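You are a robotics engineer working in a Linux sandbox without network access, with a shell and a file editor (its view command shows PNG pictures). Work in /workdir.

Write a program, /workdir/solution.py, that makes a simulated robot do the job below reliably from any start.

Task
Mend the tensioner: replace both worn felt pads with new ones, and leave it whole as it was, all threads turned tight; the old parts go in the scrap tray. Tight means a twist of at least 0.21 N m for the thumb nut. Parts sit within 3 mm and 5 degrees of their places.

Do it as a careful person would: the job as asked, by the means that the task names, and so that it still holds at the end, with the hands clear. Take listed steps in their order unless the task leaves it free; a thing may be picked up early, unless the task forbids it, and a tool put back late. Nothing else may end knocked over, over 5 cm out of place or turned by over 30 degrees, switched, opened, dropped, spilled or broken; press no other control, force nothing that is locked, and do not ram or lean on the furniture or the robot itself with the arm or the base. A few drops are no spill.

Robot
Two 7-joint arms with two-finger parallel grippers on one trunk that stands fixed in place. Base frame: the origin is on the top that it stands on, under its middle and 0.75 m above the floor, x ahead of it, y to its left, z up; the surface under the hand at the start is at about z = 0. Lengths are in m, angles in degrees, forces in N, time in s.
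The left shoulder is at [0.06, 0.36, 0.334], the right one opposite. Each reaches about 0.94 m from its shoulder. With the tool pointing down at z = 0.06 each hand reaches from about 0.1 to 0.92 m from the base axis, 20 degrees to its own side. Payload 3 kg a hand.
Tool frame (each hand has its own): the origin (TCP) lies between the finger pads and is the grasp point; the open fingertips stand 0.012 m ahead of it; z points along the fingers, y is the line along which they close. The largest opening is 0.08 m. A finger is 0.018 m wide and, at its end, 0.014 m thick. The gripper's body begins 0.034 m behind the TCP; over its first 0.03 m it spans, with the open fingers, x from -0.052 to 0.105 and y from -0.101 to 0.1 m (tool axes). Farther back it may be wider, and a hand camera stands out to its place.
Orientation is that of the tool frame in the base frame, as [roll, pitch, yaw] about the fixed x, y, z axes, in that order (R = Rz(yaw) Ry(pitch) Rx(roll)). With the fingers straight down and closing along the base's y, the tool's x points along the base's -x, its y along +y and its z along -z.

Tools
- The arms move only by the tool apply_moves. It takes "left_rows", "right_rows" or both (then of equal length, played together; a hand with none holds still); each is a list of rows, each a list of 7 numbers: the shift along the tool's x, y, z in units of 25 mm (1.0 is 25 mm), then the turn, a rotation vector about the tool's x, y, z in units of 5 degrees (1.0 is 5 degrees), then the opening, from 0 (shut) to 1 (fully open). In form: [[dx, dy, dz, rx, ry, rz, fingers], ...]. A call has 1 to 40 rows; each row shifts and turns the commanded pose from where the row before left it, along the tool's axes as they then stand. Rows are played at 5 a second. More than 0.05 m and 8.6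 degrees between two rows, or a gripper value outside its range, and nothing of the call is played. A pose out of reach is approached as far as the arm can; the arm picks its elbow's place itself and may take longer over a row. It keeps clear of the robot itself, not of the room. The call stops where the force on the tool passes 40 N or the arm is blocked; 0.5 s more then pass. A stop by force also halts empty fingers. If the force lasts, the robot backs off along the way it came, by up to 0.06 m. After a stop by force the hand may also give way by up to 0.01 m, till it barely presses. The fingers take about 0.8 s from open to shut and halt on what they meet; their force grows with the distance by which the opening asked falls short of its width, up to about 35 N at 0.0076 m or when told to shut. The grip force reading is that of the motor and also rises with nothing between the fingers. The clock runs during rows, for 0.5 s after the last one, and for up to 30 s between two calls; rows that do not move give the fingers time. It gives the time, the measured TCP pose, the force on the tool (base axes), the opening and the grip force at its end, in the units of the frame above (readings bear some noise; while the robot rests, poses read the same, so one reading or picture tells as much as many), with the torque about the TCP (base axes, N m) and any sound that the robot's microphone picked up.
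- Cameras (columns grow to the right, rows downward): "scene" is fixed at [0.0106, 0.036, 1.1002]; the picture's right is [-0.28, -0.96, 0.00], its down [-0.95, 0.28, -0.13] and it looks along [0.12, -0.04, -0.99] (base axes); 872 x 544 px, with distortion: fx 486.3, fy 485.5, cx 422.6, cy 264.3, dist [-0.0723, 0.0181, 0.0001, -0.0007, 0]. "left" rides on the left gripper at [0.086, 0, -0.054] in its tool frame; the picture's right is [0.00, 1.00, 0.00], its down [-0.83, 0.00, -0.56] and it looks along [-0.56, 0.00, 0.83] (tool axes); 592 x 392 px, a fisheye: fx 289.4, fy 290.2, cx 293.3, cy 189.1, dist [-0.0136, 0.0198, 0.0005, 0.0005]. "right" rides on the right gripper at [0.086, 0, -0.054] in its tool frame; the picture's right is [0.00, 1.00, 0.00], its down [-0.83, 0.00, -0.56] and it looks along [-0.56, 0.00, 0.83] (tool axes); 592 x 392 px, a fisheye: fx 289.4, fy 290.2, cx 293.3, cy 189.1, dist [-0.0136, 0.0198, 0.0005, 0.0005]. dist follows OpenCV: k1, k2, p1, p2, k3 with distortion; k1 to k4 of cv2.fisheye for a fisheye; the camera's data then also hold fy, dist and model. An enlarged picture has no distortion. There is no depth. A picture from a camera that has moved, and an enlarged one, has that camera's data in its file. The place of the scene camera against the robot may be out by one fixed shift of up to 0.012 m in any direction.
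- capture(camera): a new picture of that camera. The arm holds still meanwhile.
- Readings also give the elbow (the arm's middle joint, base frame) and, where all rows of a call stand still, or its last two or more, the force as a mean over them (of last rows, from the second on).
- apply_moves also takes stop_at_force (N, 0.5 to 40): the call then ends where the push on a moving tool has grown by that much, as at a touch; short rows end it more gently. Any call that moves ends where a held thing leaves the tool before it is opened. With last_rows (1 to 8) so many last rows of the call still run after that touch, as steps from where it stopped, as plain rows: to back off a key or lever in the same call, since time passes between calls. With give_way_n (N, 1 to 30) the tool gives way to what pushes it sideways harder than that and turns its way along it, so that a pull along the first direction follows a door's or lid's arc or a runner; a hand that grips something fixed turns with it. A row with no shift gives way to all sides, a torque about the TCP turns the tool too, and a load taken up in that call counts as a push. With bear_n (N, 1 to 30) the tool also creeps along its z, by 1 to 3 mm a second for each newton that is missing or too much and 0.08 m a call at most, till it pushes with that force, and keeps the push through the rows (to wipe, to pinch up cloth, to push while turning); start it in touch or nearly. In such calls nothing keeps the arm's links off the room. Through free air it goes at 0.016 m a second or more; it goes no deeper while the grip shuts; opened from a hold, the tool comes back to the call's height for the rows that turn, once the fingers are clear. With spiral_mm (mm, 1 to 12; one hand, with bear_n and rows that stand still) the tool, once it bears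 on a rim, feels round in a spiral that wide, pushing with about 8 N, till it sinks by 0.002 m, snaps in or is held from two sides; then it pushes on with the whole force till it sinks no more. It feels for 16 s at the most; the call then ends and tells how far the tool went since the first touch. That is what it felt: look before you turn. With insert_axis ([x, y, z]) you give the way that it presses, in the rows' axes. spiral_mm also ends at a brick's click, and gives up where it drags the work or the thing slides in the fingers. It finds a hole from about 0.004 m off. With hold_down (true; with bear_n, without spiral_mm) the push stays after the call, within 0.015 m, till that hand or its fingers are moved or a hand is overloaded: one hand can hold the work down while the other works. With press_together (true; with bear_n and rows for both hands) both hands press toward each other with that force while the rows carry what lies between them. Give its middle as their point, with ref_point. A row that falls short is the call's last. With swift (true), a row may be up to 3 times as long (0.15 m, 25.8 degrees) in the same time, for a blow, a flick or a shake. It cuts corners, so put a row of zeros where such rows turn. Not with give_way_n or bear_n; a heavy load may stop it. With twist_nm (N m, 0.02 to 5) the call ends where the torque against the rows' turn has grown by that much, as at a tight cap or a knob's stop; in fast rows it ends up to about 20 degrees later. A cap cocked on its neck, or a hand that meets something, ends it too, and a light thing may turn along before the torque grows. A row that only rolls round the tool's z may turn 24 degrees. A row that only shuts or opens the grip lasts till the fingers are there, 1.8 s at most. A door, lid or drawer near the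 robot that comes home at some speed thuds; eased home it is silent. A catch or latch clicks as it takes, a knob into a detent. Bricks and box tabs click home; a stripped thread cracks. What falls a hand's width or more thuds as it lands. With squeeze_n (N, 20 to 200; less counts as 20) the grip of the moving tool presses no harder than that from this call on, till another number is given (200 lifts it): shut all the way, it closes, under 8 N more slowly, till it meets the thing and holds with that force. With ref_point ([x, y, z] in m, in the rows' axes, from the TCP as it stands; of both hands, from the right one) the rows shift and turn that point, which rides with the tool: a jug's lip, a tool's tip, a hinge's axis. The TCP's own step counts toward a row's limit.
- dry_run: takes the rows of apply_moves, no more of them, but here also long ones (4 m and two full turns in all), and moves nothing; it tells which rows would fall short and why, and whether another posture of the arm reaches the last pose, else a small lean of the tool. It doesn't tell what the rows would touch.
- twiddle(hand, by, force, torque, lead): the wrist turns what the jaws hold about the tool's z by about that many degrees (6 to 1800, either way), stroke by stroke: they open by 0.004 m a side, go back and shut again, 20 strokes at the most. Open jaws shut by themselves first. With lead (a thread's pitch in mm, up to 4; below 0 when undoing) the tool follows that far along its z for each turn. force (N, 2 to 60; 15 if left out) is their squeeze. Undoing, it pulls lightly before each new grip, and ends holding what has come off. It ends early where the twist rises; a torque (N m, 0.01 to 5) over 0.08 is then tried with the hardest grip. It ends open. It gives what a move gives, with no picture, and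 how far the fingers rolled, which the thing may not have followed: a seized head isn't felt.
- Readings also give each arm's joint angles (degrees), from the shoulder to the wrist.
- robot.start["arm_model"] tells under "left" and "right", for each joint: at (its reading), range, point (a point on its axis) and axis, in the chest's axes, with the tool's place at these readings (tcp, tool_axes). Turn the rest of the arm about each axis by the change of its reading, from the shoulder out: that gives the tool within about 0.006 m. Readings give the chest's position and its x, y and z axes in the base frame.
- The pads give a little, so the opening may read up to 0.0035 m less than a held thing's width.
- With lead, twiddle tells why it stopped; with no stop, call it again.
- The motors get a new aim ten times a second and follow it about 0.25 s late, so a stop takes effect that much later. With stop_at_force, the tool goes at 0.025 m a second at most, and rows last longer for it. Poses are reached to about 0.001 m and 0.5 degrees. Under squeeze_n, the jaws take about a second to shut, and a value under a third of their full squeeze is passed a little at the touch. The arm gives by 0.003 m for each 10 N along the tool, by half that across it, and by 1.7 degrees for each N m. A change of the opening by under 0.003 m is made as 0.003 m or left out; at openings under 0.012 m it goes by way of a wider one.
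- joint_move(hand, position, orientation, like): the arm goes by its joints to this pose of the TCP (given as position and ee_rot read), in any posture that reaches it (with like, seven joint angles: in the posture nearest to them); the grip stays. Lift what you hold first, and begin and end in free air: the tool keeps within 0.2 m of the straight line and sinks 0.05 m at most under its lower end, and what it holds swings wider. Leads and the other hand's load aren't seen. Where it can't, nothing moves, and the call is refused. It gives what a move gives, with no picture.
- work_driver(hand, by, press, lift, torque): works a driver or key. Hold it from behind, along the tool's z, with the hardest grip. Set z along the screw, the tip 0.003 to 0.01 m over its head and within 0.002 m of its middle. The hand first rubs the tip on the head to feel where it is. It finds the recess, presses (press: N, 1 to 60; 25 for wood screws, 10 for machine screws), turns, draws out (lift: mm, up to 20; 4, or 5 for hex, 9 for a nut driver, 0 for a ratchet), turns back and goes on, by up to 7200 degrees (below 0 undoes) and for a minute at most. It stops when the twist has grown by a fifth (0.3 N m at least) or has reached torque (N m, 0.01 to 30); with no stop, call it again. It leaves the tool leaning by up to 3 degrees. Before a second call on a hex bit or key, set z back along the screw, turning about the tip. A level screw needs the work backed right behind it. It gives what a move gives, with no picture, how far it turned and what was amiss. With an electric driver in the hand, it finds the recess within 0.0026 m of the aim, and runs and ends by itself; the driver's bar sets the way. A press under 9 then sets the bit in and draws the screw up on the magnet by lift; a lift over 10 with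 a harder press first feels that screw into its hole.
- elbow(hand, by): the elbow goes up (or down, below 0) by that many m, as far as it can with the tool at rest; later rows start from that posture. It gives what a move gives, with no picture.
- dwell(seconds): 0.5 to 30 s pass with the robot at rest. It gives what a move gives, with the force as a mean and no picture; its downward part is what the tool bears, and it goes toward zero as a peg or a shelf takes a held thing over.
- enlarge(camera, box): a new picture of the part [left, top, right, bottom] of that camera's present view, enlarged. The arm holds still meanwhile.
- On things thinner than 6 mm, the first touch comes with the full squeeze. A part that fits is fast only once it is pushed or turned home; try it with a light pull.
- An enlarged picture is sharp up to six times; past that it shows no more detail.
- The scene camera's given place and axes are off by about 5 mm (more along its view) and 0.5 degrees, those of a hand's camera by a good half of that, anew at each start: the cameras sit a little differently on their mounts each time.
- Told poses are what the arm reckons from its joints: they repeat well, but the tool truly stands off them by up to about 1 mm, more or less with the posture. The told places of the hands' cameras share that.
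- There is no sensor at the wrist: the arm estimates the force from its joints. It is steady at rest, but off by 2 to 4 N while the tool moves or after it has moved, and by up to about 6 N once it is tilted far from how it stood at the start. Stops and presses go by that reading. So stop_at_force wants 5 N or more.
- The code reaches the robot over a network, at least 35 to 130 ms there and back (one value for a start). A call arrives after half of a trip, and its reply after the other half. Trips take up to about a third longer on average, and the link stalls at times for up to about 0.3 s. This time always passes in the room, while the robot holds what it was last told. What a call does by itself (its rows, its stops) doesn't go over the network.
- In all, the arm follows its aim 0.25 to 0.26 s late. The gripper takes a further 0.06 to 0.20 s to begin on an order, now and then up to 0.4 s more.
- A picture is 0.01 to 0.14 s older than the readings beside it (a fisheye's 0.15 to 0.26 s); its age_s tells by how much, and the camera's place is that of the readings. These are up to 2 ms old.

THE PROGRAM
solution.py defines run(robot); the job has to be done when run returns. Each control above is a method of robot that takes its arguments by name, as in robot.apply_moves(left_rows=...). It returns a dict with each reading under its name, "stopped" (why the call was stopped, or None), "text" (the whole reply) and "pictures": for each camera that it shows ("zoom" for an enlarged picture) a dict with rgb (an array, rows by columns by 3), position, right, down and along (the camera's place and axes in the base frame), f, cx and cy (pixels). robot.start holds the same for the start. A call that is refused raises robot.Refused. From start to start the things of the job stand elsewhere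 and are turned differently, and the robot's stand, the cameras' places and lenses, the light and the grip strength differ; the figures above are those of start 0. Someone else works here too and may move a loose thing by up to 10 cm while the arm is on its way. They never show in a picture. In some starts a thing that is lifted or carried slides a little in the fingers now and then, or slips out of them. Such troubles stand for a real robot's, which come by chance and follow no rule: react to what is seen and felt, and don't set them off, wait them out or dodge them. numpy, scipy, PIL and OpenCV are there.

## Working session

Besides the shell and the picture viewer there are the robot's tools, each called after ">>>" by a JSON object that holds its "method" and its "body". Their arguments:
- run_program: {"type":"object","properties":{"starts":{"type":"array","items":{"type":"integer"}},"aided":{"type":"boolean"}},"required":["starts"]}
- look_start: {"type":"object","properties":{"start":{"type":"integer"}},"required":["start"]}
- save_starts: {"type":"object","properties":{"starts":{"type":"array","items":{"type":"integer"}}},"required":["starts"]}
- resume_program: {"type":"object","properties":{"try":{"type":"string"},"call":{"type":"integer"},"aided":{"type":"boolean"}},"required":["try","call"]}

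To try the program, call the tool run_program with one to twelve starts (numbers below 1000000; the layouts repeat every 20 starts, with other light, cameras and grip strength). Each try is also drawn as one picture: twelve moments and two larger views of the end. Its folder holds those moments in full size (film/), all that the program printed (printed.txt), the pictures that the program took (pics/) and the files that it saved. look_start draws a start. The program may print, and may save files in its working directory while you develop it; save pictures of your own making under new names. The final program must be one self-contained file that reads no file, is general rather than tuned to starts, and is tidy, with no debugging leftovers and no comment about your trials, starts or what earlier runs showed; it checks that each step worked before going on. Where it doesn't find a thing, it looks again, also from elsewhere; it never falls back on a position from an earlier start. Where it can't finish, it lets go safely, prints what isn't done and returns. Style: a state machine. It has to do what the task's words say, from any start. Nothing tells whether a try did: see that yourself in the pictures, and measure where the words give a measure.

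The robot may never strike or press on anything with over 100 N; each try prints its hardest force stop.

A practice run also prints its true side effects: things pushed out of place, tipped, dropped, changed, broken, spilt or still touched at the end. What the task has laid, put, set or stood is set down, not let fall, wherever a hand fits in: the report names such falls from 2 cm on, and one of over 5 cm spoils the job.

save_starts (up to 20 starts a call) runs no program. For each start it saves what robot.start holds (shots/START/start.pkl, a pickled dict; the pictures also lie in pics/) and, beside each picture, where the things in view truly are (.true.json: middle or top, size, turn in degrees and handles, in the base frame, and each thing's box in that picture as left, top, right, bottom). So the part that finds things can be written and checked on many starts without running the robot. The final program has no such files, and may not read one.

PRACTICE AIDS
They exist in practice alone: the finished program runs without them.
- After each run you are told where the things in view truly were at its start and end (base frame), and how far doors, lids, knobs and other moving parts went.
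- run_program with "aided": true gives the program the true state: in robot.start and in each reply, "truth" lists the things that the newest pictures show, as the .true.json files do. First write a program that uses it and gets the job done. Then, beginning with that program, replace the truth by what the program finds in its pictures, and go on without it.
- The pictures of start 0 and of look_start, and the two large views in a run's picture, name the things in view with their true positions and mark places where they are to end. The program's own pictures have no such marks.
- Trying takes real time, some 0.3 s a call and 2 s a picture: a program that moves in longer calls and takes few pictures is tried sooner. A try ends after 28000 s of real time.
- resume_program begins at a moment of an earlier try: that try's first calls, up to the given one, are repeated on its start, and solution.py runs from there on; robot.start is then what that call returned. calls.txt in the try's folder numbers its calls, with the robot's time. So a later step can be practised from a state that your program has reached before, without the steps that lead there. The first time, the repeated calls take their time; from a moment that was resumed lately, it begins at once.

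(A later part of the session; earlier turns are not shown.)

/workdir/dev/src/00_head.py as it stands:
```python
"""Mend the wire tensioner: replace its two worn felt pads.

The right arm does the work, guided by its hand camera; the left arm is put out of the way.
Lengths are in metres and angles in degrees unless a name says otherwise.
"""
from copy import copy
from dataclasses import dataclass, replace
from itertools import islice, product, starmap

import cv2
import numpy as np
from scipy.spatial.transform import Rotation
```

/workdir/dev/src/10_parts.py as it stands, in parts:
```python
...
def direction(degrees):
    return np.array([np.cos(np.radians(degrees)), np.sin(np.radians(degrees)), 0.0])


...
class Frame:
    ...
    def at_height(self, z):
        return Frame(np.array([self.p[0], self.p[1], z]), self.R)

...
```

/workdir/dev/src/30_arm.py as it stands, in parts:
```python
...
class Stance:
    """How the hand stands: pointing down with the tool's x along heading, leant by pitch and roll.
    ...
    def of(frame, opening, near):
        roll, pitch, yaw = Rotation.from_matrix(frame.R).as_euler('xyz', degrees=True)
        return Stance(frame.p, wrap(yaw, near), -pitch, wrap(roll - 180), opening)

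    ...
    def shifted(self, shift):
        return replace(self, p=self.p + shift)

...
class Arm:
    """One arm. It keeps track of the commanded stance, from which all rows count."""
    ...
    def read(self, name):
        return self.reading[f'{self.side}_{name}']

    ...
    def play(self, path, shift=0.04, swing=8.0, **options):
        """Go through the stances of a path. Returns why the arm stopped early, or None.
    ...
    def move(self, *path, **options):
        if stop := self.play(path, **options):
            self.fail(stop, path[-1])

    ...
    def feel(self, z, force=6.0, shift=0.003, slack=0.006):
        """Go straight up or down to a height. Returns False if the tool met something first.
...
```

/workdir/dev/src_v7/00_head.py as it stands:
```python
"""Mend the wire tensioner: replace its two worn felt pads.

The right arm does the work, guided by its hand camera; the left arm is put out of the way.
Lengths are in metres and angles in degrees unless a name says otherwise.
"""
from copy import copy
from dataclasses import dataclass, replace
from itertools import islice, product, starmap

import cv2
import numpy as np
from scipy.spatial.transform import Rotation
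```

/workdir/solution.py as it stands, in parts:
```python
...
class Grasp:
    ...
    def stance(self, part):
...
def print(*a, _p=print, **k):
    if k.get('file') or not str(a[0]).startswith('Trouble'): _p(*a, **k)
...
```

```bash
cd /workdir; sed -n 1,228p dev/src/30_arm.py
```

```text
# ---------------------------------------------------------------------------------------------
# Moving
# ---------------------------------------------------------------------------------------------

SHOULDER = np.array([0.06, -0.36, 0.334])
WRIST_OFFSET = 0.088    # from the tool's axis to the end of the forearm
WIDE_OPEN = 0.08
FINGERTIP = 0.012       # ahead of the TCP
USUAL_POSTURE = [35, -25, 20, 120, 0, 80, -30]


class Trouble(Exception):
    """A step did not go as it should."""


@dataclass(frozen=True, eq=False)
class Stance:
    """How the hand stands: pointing down with the tool's x along heading, leant by pitch and roll.

    The heading is not wrapped, so that it also tells how far the wrist is wound.
    """
    p: np.ndarray
    heading: float
    pitch: float = 0.0
    roll: float = 0.0
    opening: float = WIDE_OPEN

    @staticmethod
    def of(frame, opening, near):
        roll, pitch, yaw = Rotation.from_matrix(frame.R).as_euler('xyz', degrees=True)
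        return Stance(frame.p, wrap(yaw, near), -pitch, wrap(roll - 180), opening)

    @property
    def angles(self):
        return np.array([self.heading, self.pitch, self.roll])

    @property
    def frame(self):
        return Frame(self.p, turn('xyz', [180 + self.roll, -self.pitch, self.heading]))

    @property
    def wrist(self):
        return self.frame.apply([0, 0, -0.207])

    def at_height(self, z):
        return replace(self, p=np.array([self.p[0], self.p[1], z]))

    def shifted(self, shift):
        return replace(self, p=self.p + shift)

    def raised(self, rise):
        return self.shifted(rise * UP)

    def is_among(self, others):
        return any(apart(self.p, other.p) < 0.05 and np.abs(self.angles - other.angles).sum() < 5 for other in others)

    def toward(self, goal, share):
        angles = self.angles + share * (goal.angles - self.angles)
        return Stance(self.p + share * (goal.p - self.p), *angles, goal.opening)


def steps(start, path, shift, swing):
    """The stances on the way from start through those of a path, no farther apart than given."""
    for goal in path:
        count = max(np.linalg.norm(goal.p - start.p) / shift, np.abs(goal.angles - start.angles).sum() / swing)
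        count = max(1, int(np.ceil(count - 1e-6)))
        yield from (start.toward(goal, (k + 1) / count) for k in range(count))
        start = goal


def natural_heading(point):
    """The middle of the wrist's range for work at a point."""
    return np.degrees(np.arctan2(point[1] - SHOULDER[1], point[0] - SHOULDER[0])) - 135


def may_reach(stance, winding=140):
    """A quick test that keeps the wrist off the wall and the elbow from folding up, where the arm would jam."""
    wrist = stance.wrist
    wound = stance.heading - natural_heading(wrist)
    if wrist[2] < 0.17 and wound > 55:      # a low wrist does not clear the bench when it points outward
        return False
    x, y, z = (wrist - SHOULDER) @ stance.frame.R
    span = np.hypot(np.hypot(x, y) - WRIST_OFFSET, z)
    return max(stance.p[0], wrist[0]) < BENCH[1] - 0.14 and 0.215 < span < 0.725 and abs(wound) < winding


class Arm:
    """One arm. It keeps track of the commanded stance, from which all rows count."""

    def __init__(self, robot, side):
        self.robot, self.side, self.reading = robot, side, robot.start
        self.stance = Stance.of(self.frame, self.read('opening'), -180)
        self.balks = []     # stances that it did not get to

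    def read(self, name):
        return self.reading[f'{self.side}_{name}']

    @property
    def frame(self):
        return Frame(np.array(self.read('position')), turn('xyz', self.read('ee_rot')))

    @property
    def height(self):
        return self.read('position')[2]

    def frame_at(self, joints):
        """The tool's frame at these joint angles."""
        start = self.robot.start
        model, chain = start['arm_model'][self.side], Frame(np.array(start['chest position']), np.eye(3))
        for angle, at, point, axis in zip(joints, model['at'], model['point'], model['axis']):
            spin = Rotation.from_rotvec((angle - at) * np.array(axis), degrees=True).as_matrix()
            chain = chain @ Frame(point - spin @ point, spin)
        return chain @ Frame(np.array(model['tcp']), np.array(model['tool_axes']).T)

    def rows(self, stances):
        rows = []
        for before, after in zip([self.stance, *stances], stances):
            change = before.frame.inverse() @ after.frame
            spin = Rotation.from_matrix(change.R).as_rotvec(degrees=True)
            rows.append(np.round([*change.p / 0.025, *spin / 5, min(1.0, after.opening / WIDE_OPEN)], 6).tolist())
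        return {f'{self.side}_rows': rows}

    def hitch(self, path):
        """What would keep the arm from going through the stances of a path, or None."""
        rows = self.rows(list(steps(self.stance, path, 0.08, 30))[:40])
        return self.robot.dry_run(**rows).get(f'{self.side} hand would fall short')

    def play(self, path, shift=0.04, swing=8.0, **options):
        """Go through the stances of a path. Returns why the arm stopped early, or None.

        It goes on a few times after falling short, or after a slip that leaves the part in the fingers.
        """
        ahead, retries = list(steps(self.stance, path, shift, swing)), 3
        while ahead:
            stances, ahead, opening = ahead[:40], ahead[40:], self.read('opening')
            self.reading = self.robot.apply_moves(**self.rows(stances), **options)
            stop = self.reading['stopped']
            misses = [stance.frame.inverse() @ self.frame for stance in stances]
            pressed = 'bear_n' in options
            if not (stop or pressed) and np.linalg.norm(misses[-1].p) < 0.008 and misses[-1].angle < 4:
                self.stance = stances[-1]
                continue
            row = int(np.argmin([np.linalg.norm(miss.p) + miss.angle / 300 for miss in misses]))
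            self.stance = Stance.of(self.frame, stances[row].opening, stances[row].heading)
            still_holds = self.read('finger_force') > 2 and abs(self.read('opening') - opening) < 0.002
            if pressed or not retries or stop and not ('left the tool' in stop and still_holds):
                return stop if stop or pressed else 'the arm fell short'
            ahead, retries = list(steps(self.stance, stances[row:] + ahead, shift, swing)), retries - 1
        return None

    def move(self, *path, **options):
        if stop := self.play(path, **options):
            self.fail(stop, path[-1])

    def fail(self, stop, goal):
        if 'left the tool' not in stop:
            self.balks.append(goal)
        raise Trouble(stop)

    def ease(self):
        """While the arm is jammed against itself so that it cannot rise, level the hand, unwind it and reach out."""
        for attempt in range(18):
            here, natural = self.stance, natural_heading(self.stance.p)
            if self.hitch([here.raised(0.03)]) is None:
                break
            option = (replace(here, pitch=0.6 * here.pitch, roll=0.6 * here.roll),
                      replace(here, heading=here.heading + np.clip(natural - here.heading, -15, 15)),
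                      here.shifted(0.01 * direction(natural + 135)))[attempt % 3]
            if self.hitch([option]) is None:
                self.play([option], stop_at_force=10)

    def straighten(self):
        """Take a contorted arm by its joints back to the usual posture, unless the hand would sink on the way.

        Returns whether it moved.
        """
        postures = np.linspace(self.read('joint angles'), USUAL_POSTURE, 6)
        frames = [self.frame_at(joints) for joints in postures]
        contorted = (np.abs(postures[0, :5:2]) > [155, 155, 110]).any()
        if not contorted or min(frame.p[2] for frame in frames) < 0.11:
            return False
        for joints, frame in zip(postures[1:], frames[1:]):
            angles = Rotation.from_matrix(frame.R).as_euler('xyz', degrees=True)
            self.reading = self.robot.joint_move(hand=self.side, position=frame.p.tolist(),
                                                 orientation=angles.tolist(), like=joints.tolist())
            stop = self.reading['stopped']
            self.stance = Stance.of(self.frame if stop else frame, self.stance.opening, natural_heading(frame.p))
            if stop:
                raise Trouble(stop)
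        return True

    def settle(self, goal):
        """Go to a stance and take out what the reading shows it to be off."""
        self.move(goal)
        for _ in range(4):
            error = goal.frame.inverse() @ self.frame
            if np.linalg.norm(error.p) < 0.0009 and error.angle < 0.8:
                break
            self.stance = goal.toward(Stance.of(self.frame, goal.opening, goal.heading), 0.65)
            self.move(goal)

    def feel(self, z, force=6.0, shift=0.003, slack=0.006):
        """Go straight up or down to a height. Returns False if the tool met something first.

        The force reading jumps now and then, so a touch more than slack short of that height
        counts only if it comes again.
        """
        start, touched = self.stance, np.inf
        while stop := self.play([start.at_height(z)], shift, stop_at_force=force):
            if 'the force on the tool' not in stop:
                self.fail(stop, start.at_height(z))
            self.stance = start.at_height(self.height)
            if abs(self.height - z) < slack or abs(self.height - touched) < 0.002:
                return False
            touched = self.height
        return True

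    def feel_round(self, force, radius_mm):
        """Press down and circle until what the hand holds sinks."""
        self.play([self.stance] * 3, bear_n=force, spiral_mm=radius_mm)

    def fingers(self, opening):
        self.play([replace(self.stance, opening=opening)])

    def rest(self):
        self.play([self.stance])
```

```bash
cd /workdir; sed -n 1,174p dev/src/10_parts.py; sed -n 460,474p runs/070_start817/log.txt | cut -c1-260
```

```text
# ---------------------------------------------------------------------------------------------
# The parts
# ---------------------------------------------------------------------------------------------

@dataclass(frozen=True)
class Kind:
    """Size and look of a part. Its frame lies in the middle of its top, x along its length."""
    name: str
    length: float
    width: float
    height: float
    colour: str
    grip_height: float = 0.0    # of the TCP over its top
    boss: float = 0.0           # how much of the height is a boss under its body
    soft: bool = False
    grooved: bool = False
    flat: 'Kind' = None         # of a bar on its edge: the same as it lies flat

    @property
    def size(self):
        return np.array([self.length, self.width, self.height])

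    @property
    def middle(self):
        return np.array([0.0, 0.0, (self.boss - self.height) / 2])

    @property
    def release(self):
        """An opening of the fingers that lets go of it."""
        return (self.flat or self).width + 0.01


NUT = Kind('thumb nut', 0.030, 0.030, 0.016, 'yellow', 0.001, boss=0.005)
NUT_FACE = replace(NUT, colour='brass')     # the flat of its top, which alone stands out when seen close by
GUARD = Kind('wire guard', 0.102, 0.044, 0.008, 'yellow', 0.0055)
PLATE = Kind('pressure plate', 0.094, 0.036, 0.008, 'grey', 0.0055)
NEW_PAD = Kind('new pad', 0.088, 0.028, 0.010, 'grey', 0.0045, soft=True)
WORN_PAD = Kind('worn pad', 0.088, 0.028, 0.010, 'grey', 0.0045, soft=True, grooved=True)
TRAY = Kind('scrap tray', 0.150, 0.130, 0.028, 'red')

WORN_STACK = [WORN_PAD, WORN_PAD, PLATE, GUARD]
MENDED_STACK = [NEW_PAD, NEW_PAD, PLATE, GUARD]

STUD_OFFSET = 0.032
STUD_TOP = 0.081
STUD_SHOULDER = 0.064   # where the thread ends
HOLE_RADIUS = 0.0048
BASE_TOP = 0.012
PEDESTAL_TOP = 0.028
GUARD_TOP = 0.064
NUT_TOP = 0.080
TRAY_FLOOR = 0.004
TRAY_WALL = 0.004
BENCH = (-0.16, 0.70, -0.62, 0.62)

UP = np.array([0.0, 0.0, 1.0])


def turn(axes, degrees):
    return Rotation.from_euler(axes, degrees, degrees=True).as_matrix()


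def wrap(degrees, around=0.0, period=360.0):
    return around + (degrees - around + period / 2) % period - period / 2


def direction(degrees):
    return np.array([np.cos(np.radians(degrees)), np.sin(np.radians(degrees)), 0.0])


def apart(a, b):
    """Distance between two points as seen from above."""
    return float(np.hypot(a[0] - b[0], a[1] - b[1]))


def lattice(xs, ys, zs):
    return np.stack(np.meshgrid(xs, ys, zs, indexing='ij'), -1).reshape(-1, 3)


@dataclass(frozen=True, eq=False)
class Frame:
    """A position and an orientation."""
    p: np.ndarray
    R: np.ndarray

    @staticmethod
    def level(x, y, z, yaw=0.0):
        return Frame(np.array([x, y, z], float), turn('z', yaw))

    def __matmul__(self, other):
        return Frame(self.p + self.R @ other.p, self.R @ other.R)

    def inverse(self):
        return Frame(-self.R.T @ self.p, self.R.T)

    def apply(self, points):
        return np.asarray(points) @ self.R.T + self.p

    def nudged(self, step):
        """This frame after a shift and a rotation vector (radians) along its own axes."""
        return self @ Frame(np.array(step[:3], float), Rotation.from_rotvec(step[3:6]).as_matrix())

    def at_height(self, z):
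        return Frame(np.array([self.p[0], self.p[1], z]), self.R)

    def facing(self, yaw):
        """This frame, or the same turned end for end if that lies nearer to a yaw."""
        return self @ Frame.level(0, 0, 0, wrap(self.yaw, yaw, 180) - self.yaw)

    @property
    def yaw(self):
        return float(np.degrees(np.arctan2(self.R[1, 0], self.R[0, 0])))

    @property
    def angle(self):
        return float(np.degrees(Rotation.from_matrix(self.R).magnitude()))


@dataclass(eq=False)
class Part:
    kind: Kind
    pose: Frame
    sureness: float = 0.0       # of the search from all sides that has found it
    hinders: bool = False       # the hand from getting at another

    @property
    def middle(self):
        return self.pose.apply(self.kind.middle)

    @property
    def tilt(self):
        return float(np.degrees(np.arccos(np.clip(self.pose.R[2, 2], -1, 1))))

    @property
    def is_level(self):
        return self.tilt < 1 or self.tilt > 179

    @property
    def lies_on_mat(self):
        """Flat and the right way up."""
        return self.tilt < 1 and abs(self.pose.p[2] - self.kind.height) < 0.002

    @property
    def bearing(self):
        """Which way a bar points as seen from above, or which way a nut is tipped."""
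        x, y, _ = self.pose.R[:, 2 if self.kind is NUT and not self.is_level else 0]
        return float(np.degrees(np.arctan2(y, x)))

    @property
    def turned_over(self):
        return Part(self.kind, self.pose @ Frame(2 * self.kind.middle, turn('x', 180)))

    @property
    def shape(self):
        """The part as the fingers meet it: a bar on its edge is taken for a narrow and tall one that stands upright."""
        if self.kind is NUT or abs(self.pose.R[2, 1]) < 1.4 * abs(self.pose.R[2, 2]):
            return self
        kind, upward = self.kind, self.pose.R[:, 1] * np.sign(self.pose.R[2, 1])
        return Part.lying(Kind(kind.name, kind.length, kind.height, kind.width, kind.colour, flat=kind),
                          self.middle + (upward - UP) * kind.width / 3, self.bearing, self.slope(self.bearing))

    def slope(self, heading):
        """How far the part is tipped up toward a heading."""
        ahead = direction(heading)
        if self.kind is NUT:
            return float(np.degrees(np.arctan2(-self.pose.R[:, 2] @ ahead, self.pose.R[2, 2])))
        return wrap(float(np.degrees(np.arctan2(self.pose.R[2, 0], self.pose.R[:, 0] @ ahead))), 0, 180)

    @staticmethod
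    def lying(kind, middle, heading, slope=0.0):
        orientation = turn('yz', [-slope, heading])
        return Part(kind, Frame(middle - orientation @ kind.middle, orientation))


   355 t569.9 {'right_rows': 1} [341.8, -51.6, 150.5] [179.8, -0.2, 28.7] F [-1.8, 0.0, 0.8] Mz -0.05 op 0.08 0.1 J [5, -3, 43, 153, 4, 29, -164]  
   truth 356 felt[287,81,33]/89.0/0 felt[287,80,43]/-90.0/0 pres[378,-22,4]/177.0/0 wire[119,134,4]/-90.0/0 thum[210,-46,8]/75.0/0 thum[195,89,8]/75.0/0 worn[304,-232,9]/1.0/0 worn[317,-188,9]/0.0/0 scra[307,-210,4]/-90.0/0 scra[307,-210,14]/-90.0/0
  SEARCH pressure plate [340, 344, 348, 352, 356] sure 0.74 [377.0, -22.0, 4.0] tilt 1 bearing 177
  see 340 pressure plate (376.8 -21.9 8.0|0.0 0.0 177.2) sup 0.96 r1.32 b1.01 g126 groove1.00
STATE decide call 356 t570 held None ['new', 'new'] ['off', 'off'] [-1, -1] loose [('pressure plate', [377.0, -22.0]), ('wire guard', [119.0, 134.0]), ('thumb nut', [210.0, -46.0]), ('thumb nut', [194.0, 90.0]), ('new pad', [500.0, -145.0])] dry 41 cpu22
STATE fetch call 356 t570 held None ['new', 'new'] ['off', 'off'] [-1, -1] loose [('pressure plate', [377.0, -22.0]), ('wire guard', [119.0, 134.0]), ('thumb nut', [210.0, -46.0]), ('thumb nut', [194.0, 90.0]), ('new pad', [500.0, -145.0])] dry 41 cpu22
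STATE shove call 356 t570 held None ['new', 'new'] ['off', 'off'] [-1, -1] loose [('pressure plate', [377.0, -22.0]), ('wire guard', [119.0, 134.0]), ('thumb nut', [210.0, -46.0]), ('thumb nut', [194.0, 90.0]), ('new pad', [500.0, -145.0])] dry 41 cpu22
   358 t585.4 {'right_rows': 18} [310.2, -25.8, 49.2] [-179.8, -0.1, -92.9] F [-1.3, -0.4, 1.9] Mz 0.02 op 0.0 25.9 J [18, 20, 28, 150, -36, 16, -8]  
   359 t588.5 {'right_rows': 12, 'stop_at_force': 6.0} [310.6, -25.6, 14.6] [-179.8, 0.0, -93.0] F [0.7, 0.0, 3.4] Mz 0.04 op 0.0 26.4 J [26, 26, 19, 147, -44, 12, -1]  
   360 t591.4 {'right_rows': 11, 'stop_at_force': 20} [353.0, -27.4, 15.0] [-179.8, 0.0, -92.9] F [-3.2, 1.3, 1.4] Mz -0.08 op 0.0 27.1 J [20, 28, 21, 142, -41, 15, -8]  
   361 t593.0 {'right_rows': 5, 'stop_at_force': 15} [353.3, -28.0, 39.3] [-179.8, 0.0, -93.0] F [-1.3, 0.7, 0.4] Mz -0.02 op 0.0 26.0 J [16, 24, 26, 144, -37, 17, -12]  
   362 t594.9 {'right_rows': 6} [352.8, -27.8, 120.1] [-179.8, 0.0, -93.0] F [-0.5, 0.5, 0.0] Mz -0.02 op 0.0 26.9 J [4, 9, 43, 148, -14, 26, -28]  
STATE search call 362 t595 held None ['new', 'new'] ['off', 'off'] [-1, -1] loose [('wire guard', [119.0, 134.0]), ('thumb nut', [210.0, -46.0]), ('thumb nut', [194.0, 90.0]), ('new pad', [500.0, -145.0])] dry 42 cpu24
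   364 t599.3 {'right_rows': 17} [350.2, -6.5, 150.8] [-179.8, 0.1, 152.1] F [1.1, -1.2, 0.0] Mz -0.13 op 0.08 0.0 J [20, 4, 30, 146, -4, 31, 82]  
   365 t600.1 {'right_rows': 1} [350.4, -6.7, 150.6] [-179.9, 0.1, 152.1] F [1.2, -1.2, -0.2] Mz -0.11 op 0.08 0.1 J [20, 4, 30, 146, -4, 31, 81]  
```

```bash
cd /workdir; cp solution.py /tmp/keep.py; cat dev/src/00_head.py dev/src/10_parts.py dev/src/30_arm.py > solution.py; cat >> solution.py <<'E'

def run(robot):
    robot.start = dict(robot.start)
    r = robot.dwell(seconds=0.5)
    arm = Arm.__new__(Arm); arm.robot, arm.side, arm.reading, arm.balks = robot, 'right', r, []
    arm.stance = Stance.of(arm.frame, 0.08, -30)
    def truth(name):
        T = robot.capture(camera='right')['truth']
        t = [t for t in T if t['name'].startswith(name)]
        return [(np.round(np.array(t.get('centre', t.get('top'))) * 1000).tolist(), t['yaw'], t.get('tilt', 0)) for t in t]
    print(truth('pres'))
    for depth, pitch, head, way in ((0.002, 0, -90, -90), (0.005, 0, -90, -90), (0.003, 0, -135, -90), (0.003, 0, -90, 180), (0.003, 20, -90, -90), (0.003, -20, -90, 90)):
        c = np.array(truth('pres')[0][0]) / 1000
        s = Stance(np.array([c[0] - 0.0, c[1], 0.12]), head, pitch, opening=0.0)
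        arm.move(s, s.at_height(0.05))
        arm.feel(0.012)
        z = arm.stance.p[2]
        stop = arm.play([arm.stance.at_height(z - depth).shifted(0.0 * direction(way)), arm.stance.at_height(z - depth).shifted(0.025 * direction(way))], 0.004, stop_at_force=30)
        print(depth, pitch, head, way, 'z', round(z, 4), arm.read('position'), arm.read('contact_force'), stop)
        arm.move(arm.stance.at_height(0.12))
        print('   ', c * 1000, truth('pres'))
E
```

```text
(no output)
```

>>> {"method": "resume_program", "body": {"try": "070_start817", "call": 356, "aided": true}}

```text
start 817: the program ran to its end; ended at 631 s after 44 calls; force stops 3, the hardest at 40 N; side effects: none; picture: runs/071_start817/film.png
truly, at the start (base frame, m): felt pad middle [0.17, 0.25, 0.005], turned 20.0 degrees; felt pad middle [0.3, 0.326, 0.005], turned -28.0 degrees; pressure plate middle [0.287, 0.08, 0.052], turned -90.0 degrees; wire guard middle [0.287, 0.08, 0.06], turned -90.0 degrees; thumb nut middle [0.287, 0.112, 0.072], turned -90.0 degrees; thumb nut middle [0.287, 0.048, 0.072], turned -90.0 degrees; worn felt pad middle [0.287, 0.08, 0.033], turned -90.0 degrees; worn felt pad middle [0.287, 0.08, 0.043], turned -90.0 degrees; scrap tray top [0.307, -0.21, 0.004], turned -90.0 degrees; leaflet middle [0.556, 0.031, 0.133], turned -81.0 degrees; scrap tray middle [0.307, -0.21, 0.014], turned -90.0 degrees
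truly, at the end (base frame, m): felt pad middle [0.287, 0.081, 0.033], turned 89.0 degrees; felt pad middle [0.287, 0.08, 0.043], turned -90.0 degrees; pressure plate middle [0.359, -0.04, 0.004], turned -180.0 degrees; wire guard middle [0.119, 0.134, 0.004], turned -90.0 degrees; thumb nut middle [0.21, -0.046, 0.008], turned 75.0 degrees; thumb nut middle [0.195, 0.089, 0.008], turned 75.0 degrees; worn felt pad middle [0.304, -0.232, 0.009], turned 1.0 degrees; worn felt pad middle [0.317, -0.188, 0.009], turned 0.0 degrees; leaflet middle [0.556, 0.031, 0.133], turned -81.0 degrees; scrap tray middle [0.307, -0.21, 0.014], turned -90.0 degrees
[([378.0, -22.0, 4.0], 177.0, 0)]
0.002 0 -90 -90 z 0.0203 [0.3773, -0.0462, 0.0204] [-2.9, 6.5, 6.4] None
    [378. -22.   4.] [([379.0, -29.0, 4.0], 177.0, 0)]
0.005 0 -90 -90 z 0.0204 [0.3794, -0.0334, 0.0206] [-0.1, -0.8, 1.9] stopped in row 6 (right hand): the force on the tool passed its limit at 40 N (the readings are from after the stop); the commanded pose is now the measured one
    [379. -29.   4.] [([378.0, -31.0, 4.0], 177.0, 0)]
0.003 0 -135 -90 z 0.0205 [0.379, -0.0428, 0.0204] [-1.9, 0.6, 0.9] stopped in row 7 (right hand): the force on the tool passed its limit at 40 N (the readings are from after the stop); the commanded pose is now the measured one
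    [378. -31.   4.] [([378.0, -33.0, 4.0], 178.0, 0)]
0.003 0 -90 180 z 0.0206 [0.3546, -0.0318, 0.0205] [6.3, 1.2, 6.9] None
    [378. -33.   4.] [([359.0, -31.0, 4.0], 178.0, 0)]
0.003 20 -90 -90 z 0.0227 [0.3582, -0.0525, 0.0227] [-2.0, 9.4, 6.5] None
    [359. -31.   4.] [([359.0, -40.0, 4.0], -180.0, 0)]
0.003 -20 -90 90 z 0.0231 [0.3585, -0.039, 0.0231] [-1.0, 0.8, 1.0] stopped in row 4 (right hand): the force on the tool passed its limit at 40 N (the readings are from after the stop); the commanded pose is now the measured one
    [359. -40.   4.] [([359.0, -40.0, 4.0], -180.0, 0)]
```

```bash
cd /workdir; cat dev/src/00_head.py dev/src/10_parts.py dev/src/30_arm.py > solution.py; cat >> solution.py <<'E'

def run(robot):
    robot.start = dict(robot.start)
    r = robot.dwell(seconds=0.5)
    arm = Arm.__new__(Arm); arm.robot, arm.side, arm.reading, arm.balks = robot, 'right', r, []
    arm.stance = Stance.of(arm.frame, 0.08, -30)
    def truth(name):
        T = robot.capture(camera='right')['truth']
        t = [t for t in T if t['name'].startswith(name)]
        return [(np.round(np.array(t.get('centre', t.get('top'))) * 1000).tolist(), t['yaw'], t.get('tilt', 0)) for t in t]
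    print(truth('pres'))
    for n, pitch, head, way, sh in ((5, 0, -90, -90, .004), (5, 0, -180, -90, .004), (8, 0, -180, -90, .004), (5, 0, -180, 90, .01), (5, 0, -90, 90, .01), (5, 20, -90, -90, .004), (5, -20, -90, -90, .004), (3, 0, -90, 90, .004), (12, 0, -90, 90, .004), (5, 0, -90, -90, .002)):
        c = np.array(truth('pres')[0][0]) / 1000
        s = Stance(np.array([c[0] - 0.0, c[1], 0.12]) - 0.01 * direction(way), head, pitch, opening=0.0)
        arm.move(s, s.at_height(0.05))
        arm.feel(0.012)
        z = arm.stance.p[2]
        stop = arm.play([arm.stance, arm.stance.shifted(0.03 * direction(way))], sh, bear_n=n)
        print(n, pitch, head, way, sh, 'z', round(z, 4), arm.read('position'), arm.read('contact_force'), (stop or '')[:70])
        arm.move(arm.stance.at_height(0.12))
        print('   ', np.array(truth('pres')[0][0]) - c * 1000, truth('pres'))
E
```

```text
(no output)
```

>>> {"method": "resume_program", "body": {"try": "070_start817", "call": 356, "aided": true}}

```text
start 817: the program ran to its end; ended at 675 s after 82 calls; force stops 3, the hardest at 40 N; side effects: none; picture: runs/072_start817/film.png
truly, at the start (base frame, m): felt pad middle [0.17, 0.25, 0.005], turned 20.0 degrees; felt pad middle [0.3, 0.326, 0.005], turned -28.0 degrees; pressure plate middle [0.287, 0.08, 0.052], turned -90.0 degrees; wire guard middle [0.287, 0.08, 0.06], turned -90.0 degrees; thumb nut middle [0.287, 0.112, 0.072], turned -90.0 degrees; thumb nut middle [0.287, 0.048, 0.072], turned -90.0 degrees; worn felt pad middle [0.287, 0.08, 0.033], turned -90.0 degrees; worn felt pad middle [0.287, 0.08, 0.043], turned -90.0 degrees; scrap tray top [0.307, -0.21, 0.004], turned -90.0 degrees; leaflet middle [0.556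, 0.031, 0.133], turned -81.0 degrees; scrap tray middle [0.307, -0.21, 0.014], turned -90.0 degrees
truly, at the end (base frame, m): felt pad middle [0.287, 0.081, 0.033], turned 89.0 degrees; felt pad middle [0.287, 0.08, 0.043], turned -90.0 degrees; pressure plate middle [0.383, -0.059, 0.004], turned 175.0 degrees; wire guard middle [0.119, 0.134, 0.004], turned -90.0 degrees; thumb nut middle [0.21, -0.046, 0.008], turned 75.0 degrees; thumb nut middle [0.195, 0.089, 0.008], turned 75.0 degrees; worn felt pad middle [0.304, -0.232, 0.009], turned 1.0 degrees; worn felt pad middle [0.317, -0.188, 0.009], turned 0.0 degrees; scrap tray top [0.307, -0.21, 0.004], turned -90.0 degrees; scrap tray middle [0.307, -0.21, 0.014], turned -90.0 degrees; leaflet middle [0.556, 0.031, 0.133], turned -81.0 degrees
[([378.0, -22.0, 4.0], 177.0, 0)]
5 0 -90 -90 0.004 z 0.0207 [0.3781, -0.0412, 0.0205] [-2.9, 7.5, 5.9] 
    [ 1. -9.  0.] [([379.0, -31.0, 4.0], 175.0, 0)]
5 0 -180 -90 0.004 z 0.0208 [0.3788, -0.0518, 0.0206] [-2.4, 4.4, 5.2] 
    [  2. -10.   0.] [([381.0, -41.0, 4.0], 173.0, 0)]
8 0 -180 -90 0.004 z 0.0205 [0.381, -0.0604, 0.0206] [-1.9, 4.6, 8.3] 
    [ 1. -9.  0.] [([382.0, -50.0, 4.0], 175.0, 0)]
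5 0 -180 90 0.01 z 0.0203 [0.3819, -0.0573, 0.0205] [-1.2, 1.3, 0.3] stopped in row 3 (right hand): the force on the tool passed its limit 
    [0. 1. 0.] [([382.0, -49.0, 4.0], 175.0, 0)]
5 0 -90 90 0.01 z 0.0206 [0.3828, -0.0487, 0.0204] [-0.2, -0.9, 2.1] stopped in row 4 (right hand): the force on the tool passed its limit 
    [0. 1. 0.] [([382.0, -48.0, 4.0], 175.0, 0)]
5 20 -90 -90 0.004 z 0.0228 [0.3815, -0.0679, 0.0229] [-2.6, 1.8, 2.6] 
    [ 0. -1.  0.] [([382.0, -49.0, 4.0], 175.0, 0)]
5 -20 -90 -90 0.004 z 0.0228 [0.3828, -0.0659, 0.0226] [-1.2, 7.5, 12.7] 
    [ 1. -6.  0.] [([383.0, -55.0, 4.0], 175.0, 0)]
3 0 -90 90 0.004 z 0.0205 [0.3825, -0.0366, 0.0212] [-0.9, -1.6, 1.7] 
    [0. 0. 0.] [([383.0, -55.0, 4.0], 175.0, 0)]
12 0 -90 90 0.004 z 0.0207 [0.3829, -0.0625, 0.0205] [-1.7, -0.1, 0.6] stopped in row 4 (right hand): the force on the tool passed its limit 
    [0. 1. 0.] [([383.0, -54.0, 4.0], 175.0, 0)]
5 0 -90 -90 0.002 z 0.0205 [0.3834, -0.074, 0.0203] [-1.0, 7.4, 7.2] 
    [ 0. -5.  0.] [([383.0, -59.0, 4.0], 175.0, 0)]
```

```bash
cd /workdir; cat > /tmp/fs.py <<'E'
import re,glob,ast,numpy as np
rows=[]
for f in sorted(glob.glob('/workdir/runs/0[4-7]*/log.txt')):
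    T=[]
    for l in open(f):
        if l.startswith('   truth'):
            T.append(re.findall(r'(\w+)\[(-?\d+),(-?\d+),(-?\d+)\]/',l))
        elif l.startswith('  SEARCH'):
            m=re.match(r'  SEARCH (.*) \[.*\] sure ([\d.]+) (\[.*\]) tilt (\d+)',l)
            k={'new pad':'felt','worn pad':'worn','thumb nut':'thum','wire guard':'wire','pressure plate':'pres'}[m[1]]
            p=np.array(ast.literal_eval(m[3]))
            c=[np.linalg.norm(p-np.array(t[1:],float)) for tt in T[-5:] for t in tt if t[0]==k]
            if T: rows.append((f.split('/')[3],k,float(m[2]),p,int(m[4]),min(c or [999])))
print(len(rows))
for k in ('felt','worn','thum','wire','pres'):
    good=[r[2] for r in rows if r[1]==k and r[5]<12]; bad=[r[2] for r in rows if r[1]==k and r[5]>=25]
    print(k,len(good),np.percentile(good,[1,5,10,50]).round(2),'<.45:',sum(g<.45 for g in good),'| bad',len(bad),np.sort(bad)[-6:])
for r in rows:
    if r[5]>=25 and r[2]>0.42: print(r)
E
python /tmp/fs.py | cut -c1-150 | head -50
```

```text
942
felt 131 [0.47 0.5  0.54 0.72] <.45: 0 | bad 22 [0.72 0.73 0.74 0.74 0.78 0.8 ]
worn 94 [0.59 0.61 0.61 0.67] <.45: 0 | bad 11 [0.67 0.73 0.74 0.76 0.76 0.79]
thum 336 [0.38 0.43 0.49 0.6 ] <.45: 20 | bad 105 [0.58 0.61 0.62 0.66 0.66 0.67]
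wire 104 [0.47 0.49 0.53 0.65] <.45: 0 | bad 1 [0.69]
pres 87 [0.45 0.62 0.65 0.71] <.45: 1 | bad 49 [0.73 0.73 0.74 0.74 0.74 0.74]
('042_start505', 'pres', 0.56, array([217.,  34.,  10.]), 163, np.float64(81.7312669668102))
('042_start505', 'pres', 0.59, array([211.,  31.,   4.]), 177, np.float64(89.89438247187641))
('042_start505', 'worn', 0.61, array([249.,  34.,  17.]), 0, np.float64(41.42463035441596))
('042_start505', 'worn', 0.64, array([230., -36.,  13.]), 10, np.float64(89.47066558375433))
('042_start505', 'felt', 0.65, array([233.,  23.,  16.]), 4, np.float64(138.31485820402665))
('042_start505', 'felt', 0.64, array([227.,   9.,  17.]), 177, np.float64(142.27438279606065))
('042_start505', 'pres', 0.58, array([209.,  31.,   5.]), 3, np.float64(91.07140056021979))
('042_start505', 'pres', 0.59, array([210.,  31.,   5.]), 4, np.float64(90.21640649017229))
('042_start505', 'pres', 0.59, array([210.,  31.,   5.]), 3, np.float64(90.21640649017229))
('042_start505', 'pres', 0.6, array([209.,  31.,   5.]), 176, np.float64(91.07140056021979))
('042_start505', 'pres', 0.53, array([205.,  30.,   5.]), 4, np.float64(94.51454914456292))
('042_start510', 'pres', 0.74, array([223., -19.,   4.]), 2, np.float64(80.8084154033477))
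('042_start510', 'worn', 0.67, array([220., -46.,  14.]), 177, np.float64(75.23961722390672))
('042_start510', 'felt', 0.69, array([239., -21.,  16.]), 173, np.float64(212.50411760716543))
('042_start510', 'pres', 0.73, array([223., -19.,   4.]), 180, np.float64(80.8084154033477))
('042_start510', 'pres', 0.73, array([223., -19.,   4.]), 3, np.float64(80.8084154033477))
('042_start510', 'pres', 0.72, array([223., -19.,   5.]), 4, np.float64(80.21845174272562))
('042_start510', 'pres', 0.72, array([223., -19.,   4.]), 3, np.float64(80.8084154033477))
('042_start510', 'pres', 0.73, array([223., -19.,   4.]), 179, np.float64(80.8084154033477))
('042_start510', 'pres', 0.72, array([223., -19.,   4.]), 0, np.float64(80.8084154033477))
('042_start510', 'pres', 0.71, array([223., -19.,   4.]), 178, np.float64(80.8084154033477))
('042_start510', 'pres', 0.72, array([223., -19.,   5.]), 0, np.float64(80.21845174272562))
('042_start510', 'pres', 0.74, array([224., -19.,   4.]), 1, np.float64(80.00624975587844))
('042_start510', 'pres', 0.73, array([223., -19.,   4.]), 1, np.float64(80.8084154033477))
('042_start510', 'pres', 0.73, array([223., -19.,   4.]), 2, np.float64(80.8084154033477))
('042_start510', 'pres', 0.72, array([223., -19.,   5.]), 177, np.float64(80.21845174272562))
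('042_start510', 'pres', 0.74, array([223., -19.,   4.]), 2, np.float64(80.8084154033477))
('042_start510', 'pres', 0.74, array([223., -19.,   4.]), 1, np.float64(80.8084154033477))
('047_start709', 'pres', 0.43, array([358., 208.,   7.]), 171, np.float64(386.7841775460832))
('047_start709', 'pres', 0.44, array([305.,  30.,  30.]), 89, np.float64(228.43817544359786))
('047_start709', 'pres', 0.44, array([-61.,  13.,  42.]), 58, np.float64(501.59047040389436))
('047_start709', 'pres', 0.46, array([485., 101.,  23.]), 99, np.float64(288.9255959585443))
('048_start705', 'thum', 0.58, array([406., 225.,   8.]), 177, np.float64(211.7215152033444))
('048_start718', 'thum', 0.62, array([358., 178.,   8.]), 176, np.float64(93.77632963600144))
('049_start720', 'worn', 0.74, array([225.,  82.,   5.]), 2, np.float64(67.12674578735364))
('049_start720', 'felt', 0.71, array([244., 101.,  17.]), 173, np.float64(168.50519279832298))
('049_start720', 'felt', 0.73, array([233.,  94.,  16.]), 176, np.float64(178.11513130556875))
('049_start722', 'worn', 0.73, array([233.,  80.,  11.]), 153, np.float64(58.309518948453004))
('049_start722', 'worn', 0.76, array([232.,  89.,   6.]), 1, np.float64(61.927376821564145))
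('049_start722', 'felt', 0.78, array([252.,  77.,  18.]), 179, np.float64(183.04644219432402))
('049_start722', 'felt', 0.8, array([253., 148.,  18.]), 178, np.float64(119.97499739529066))
('049_start722', 'worn', 0.76, array([230.,  94.,   6.]), 177, np.float64(64.60650122085238))
('049_start722', 'worn', 0.79, array([222., 164.,   6.]), 1, np.float64(109.59014554237986))
('063_start753', 'felt', 0.45, array([525., -59.,  17.]), 79, np.float64(244.3460660620506))
```

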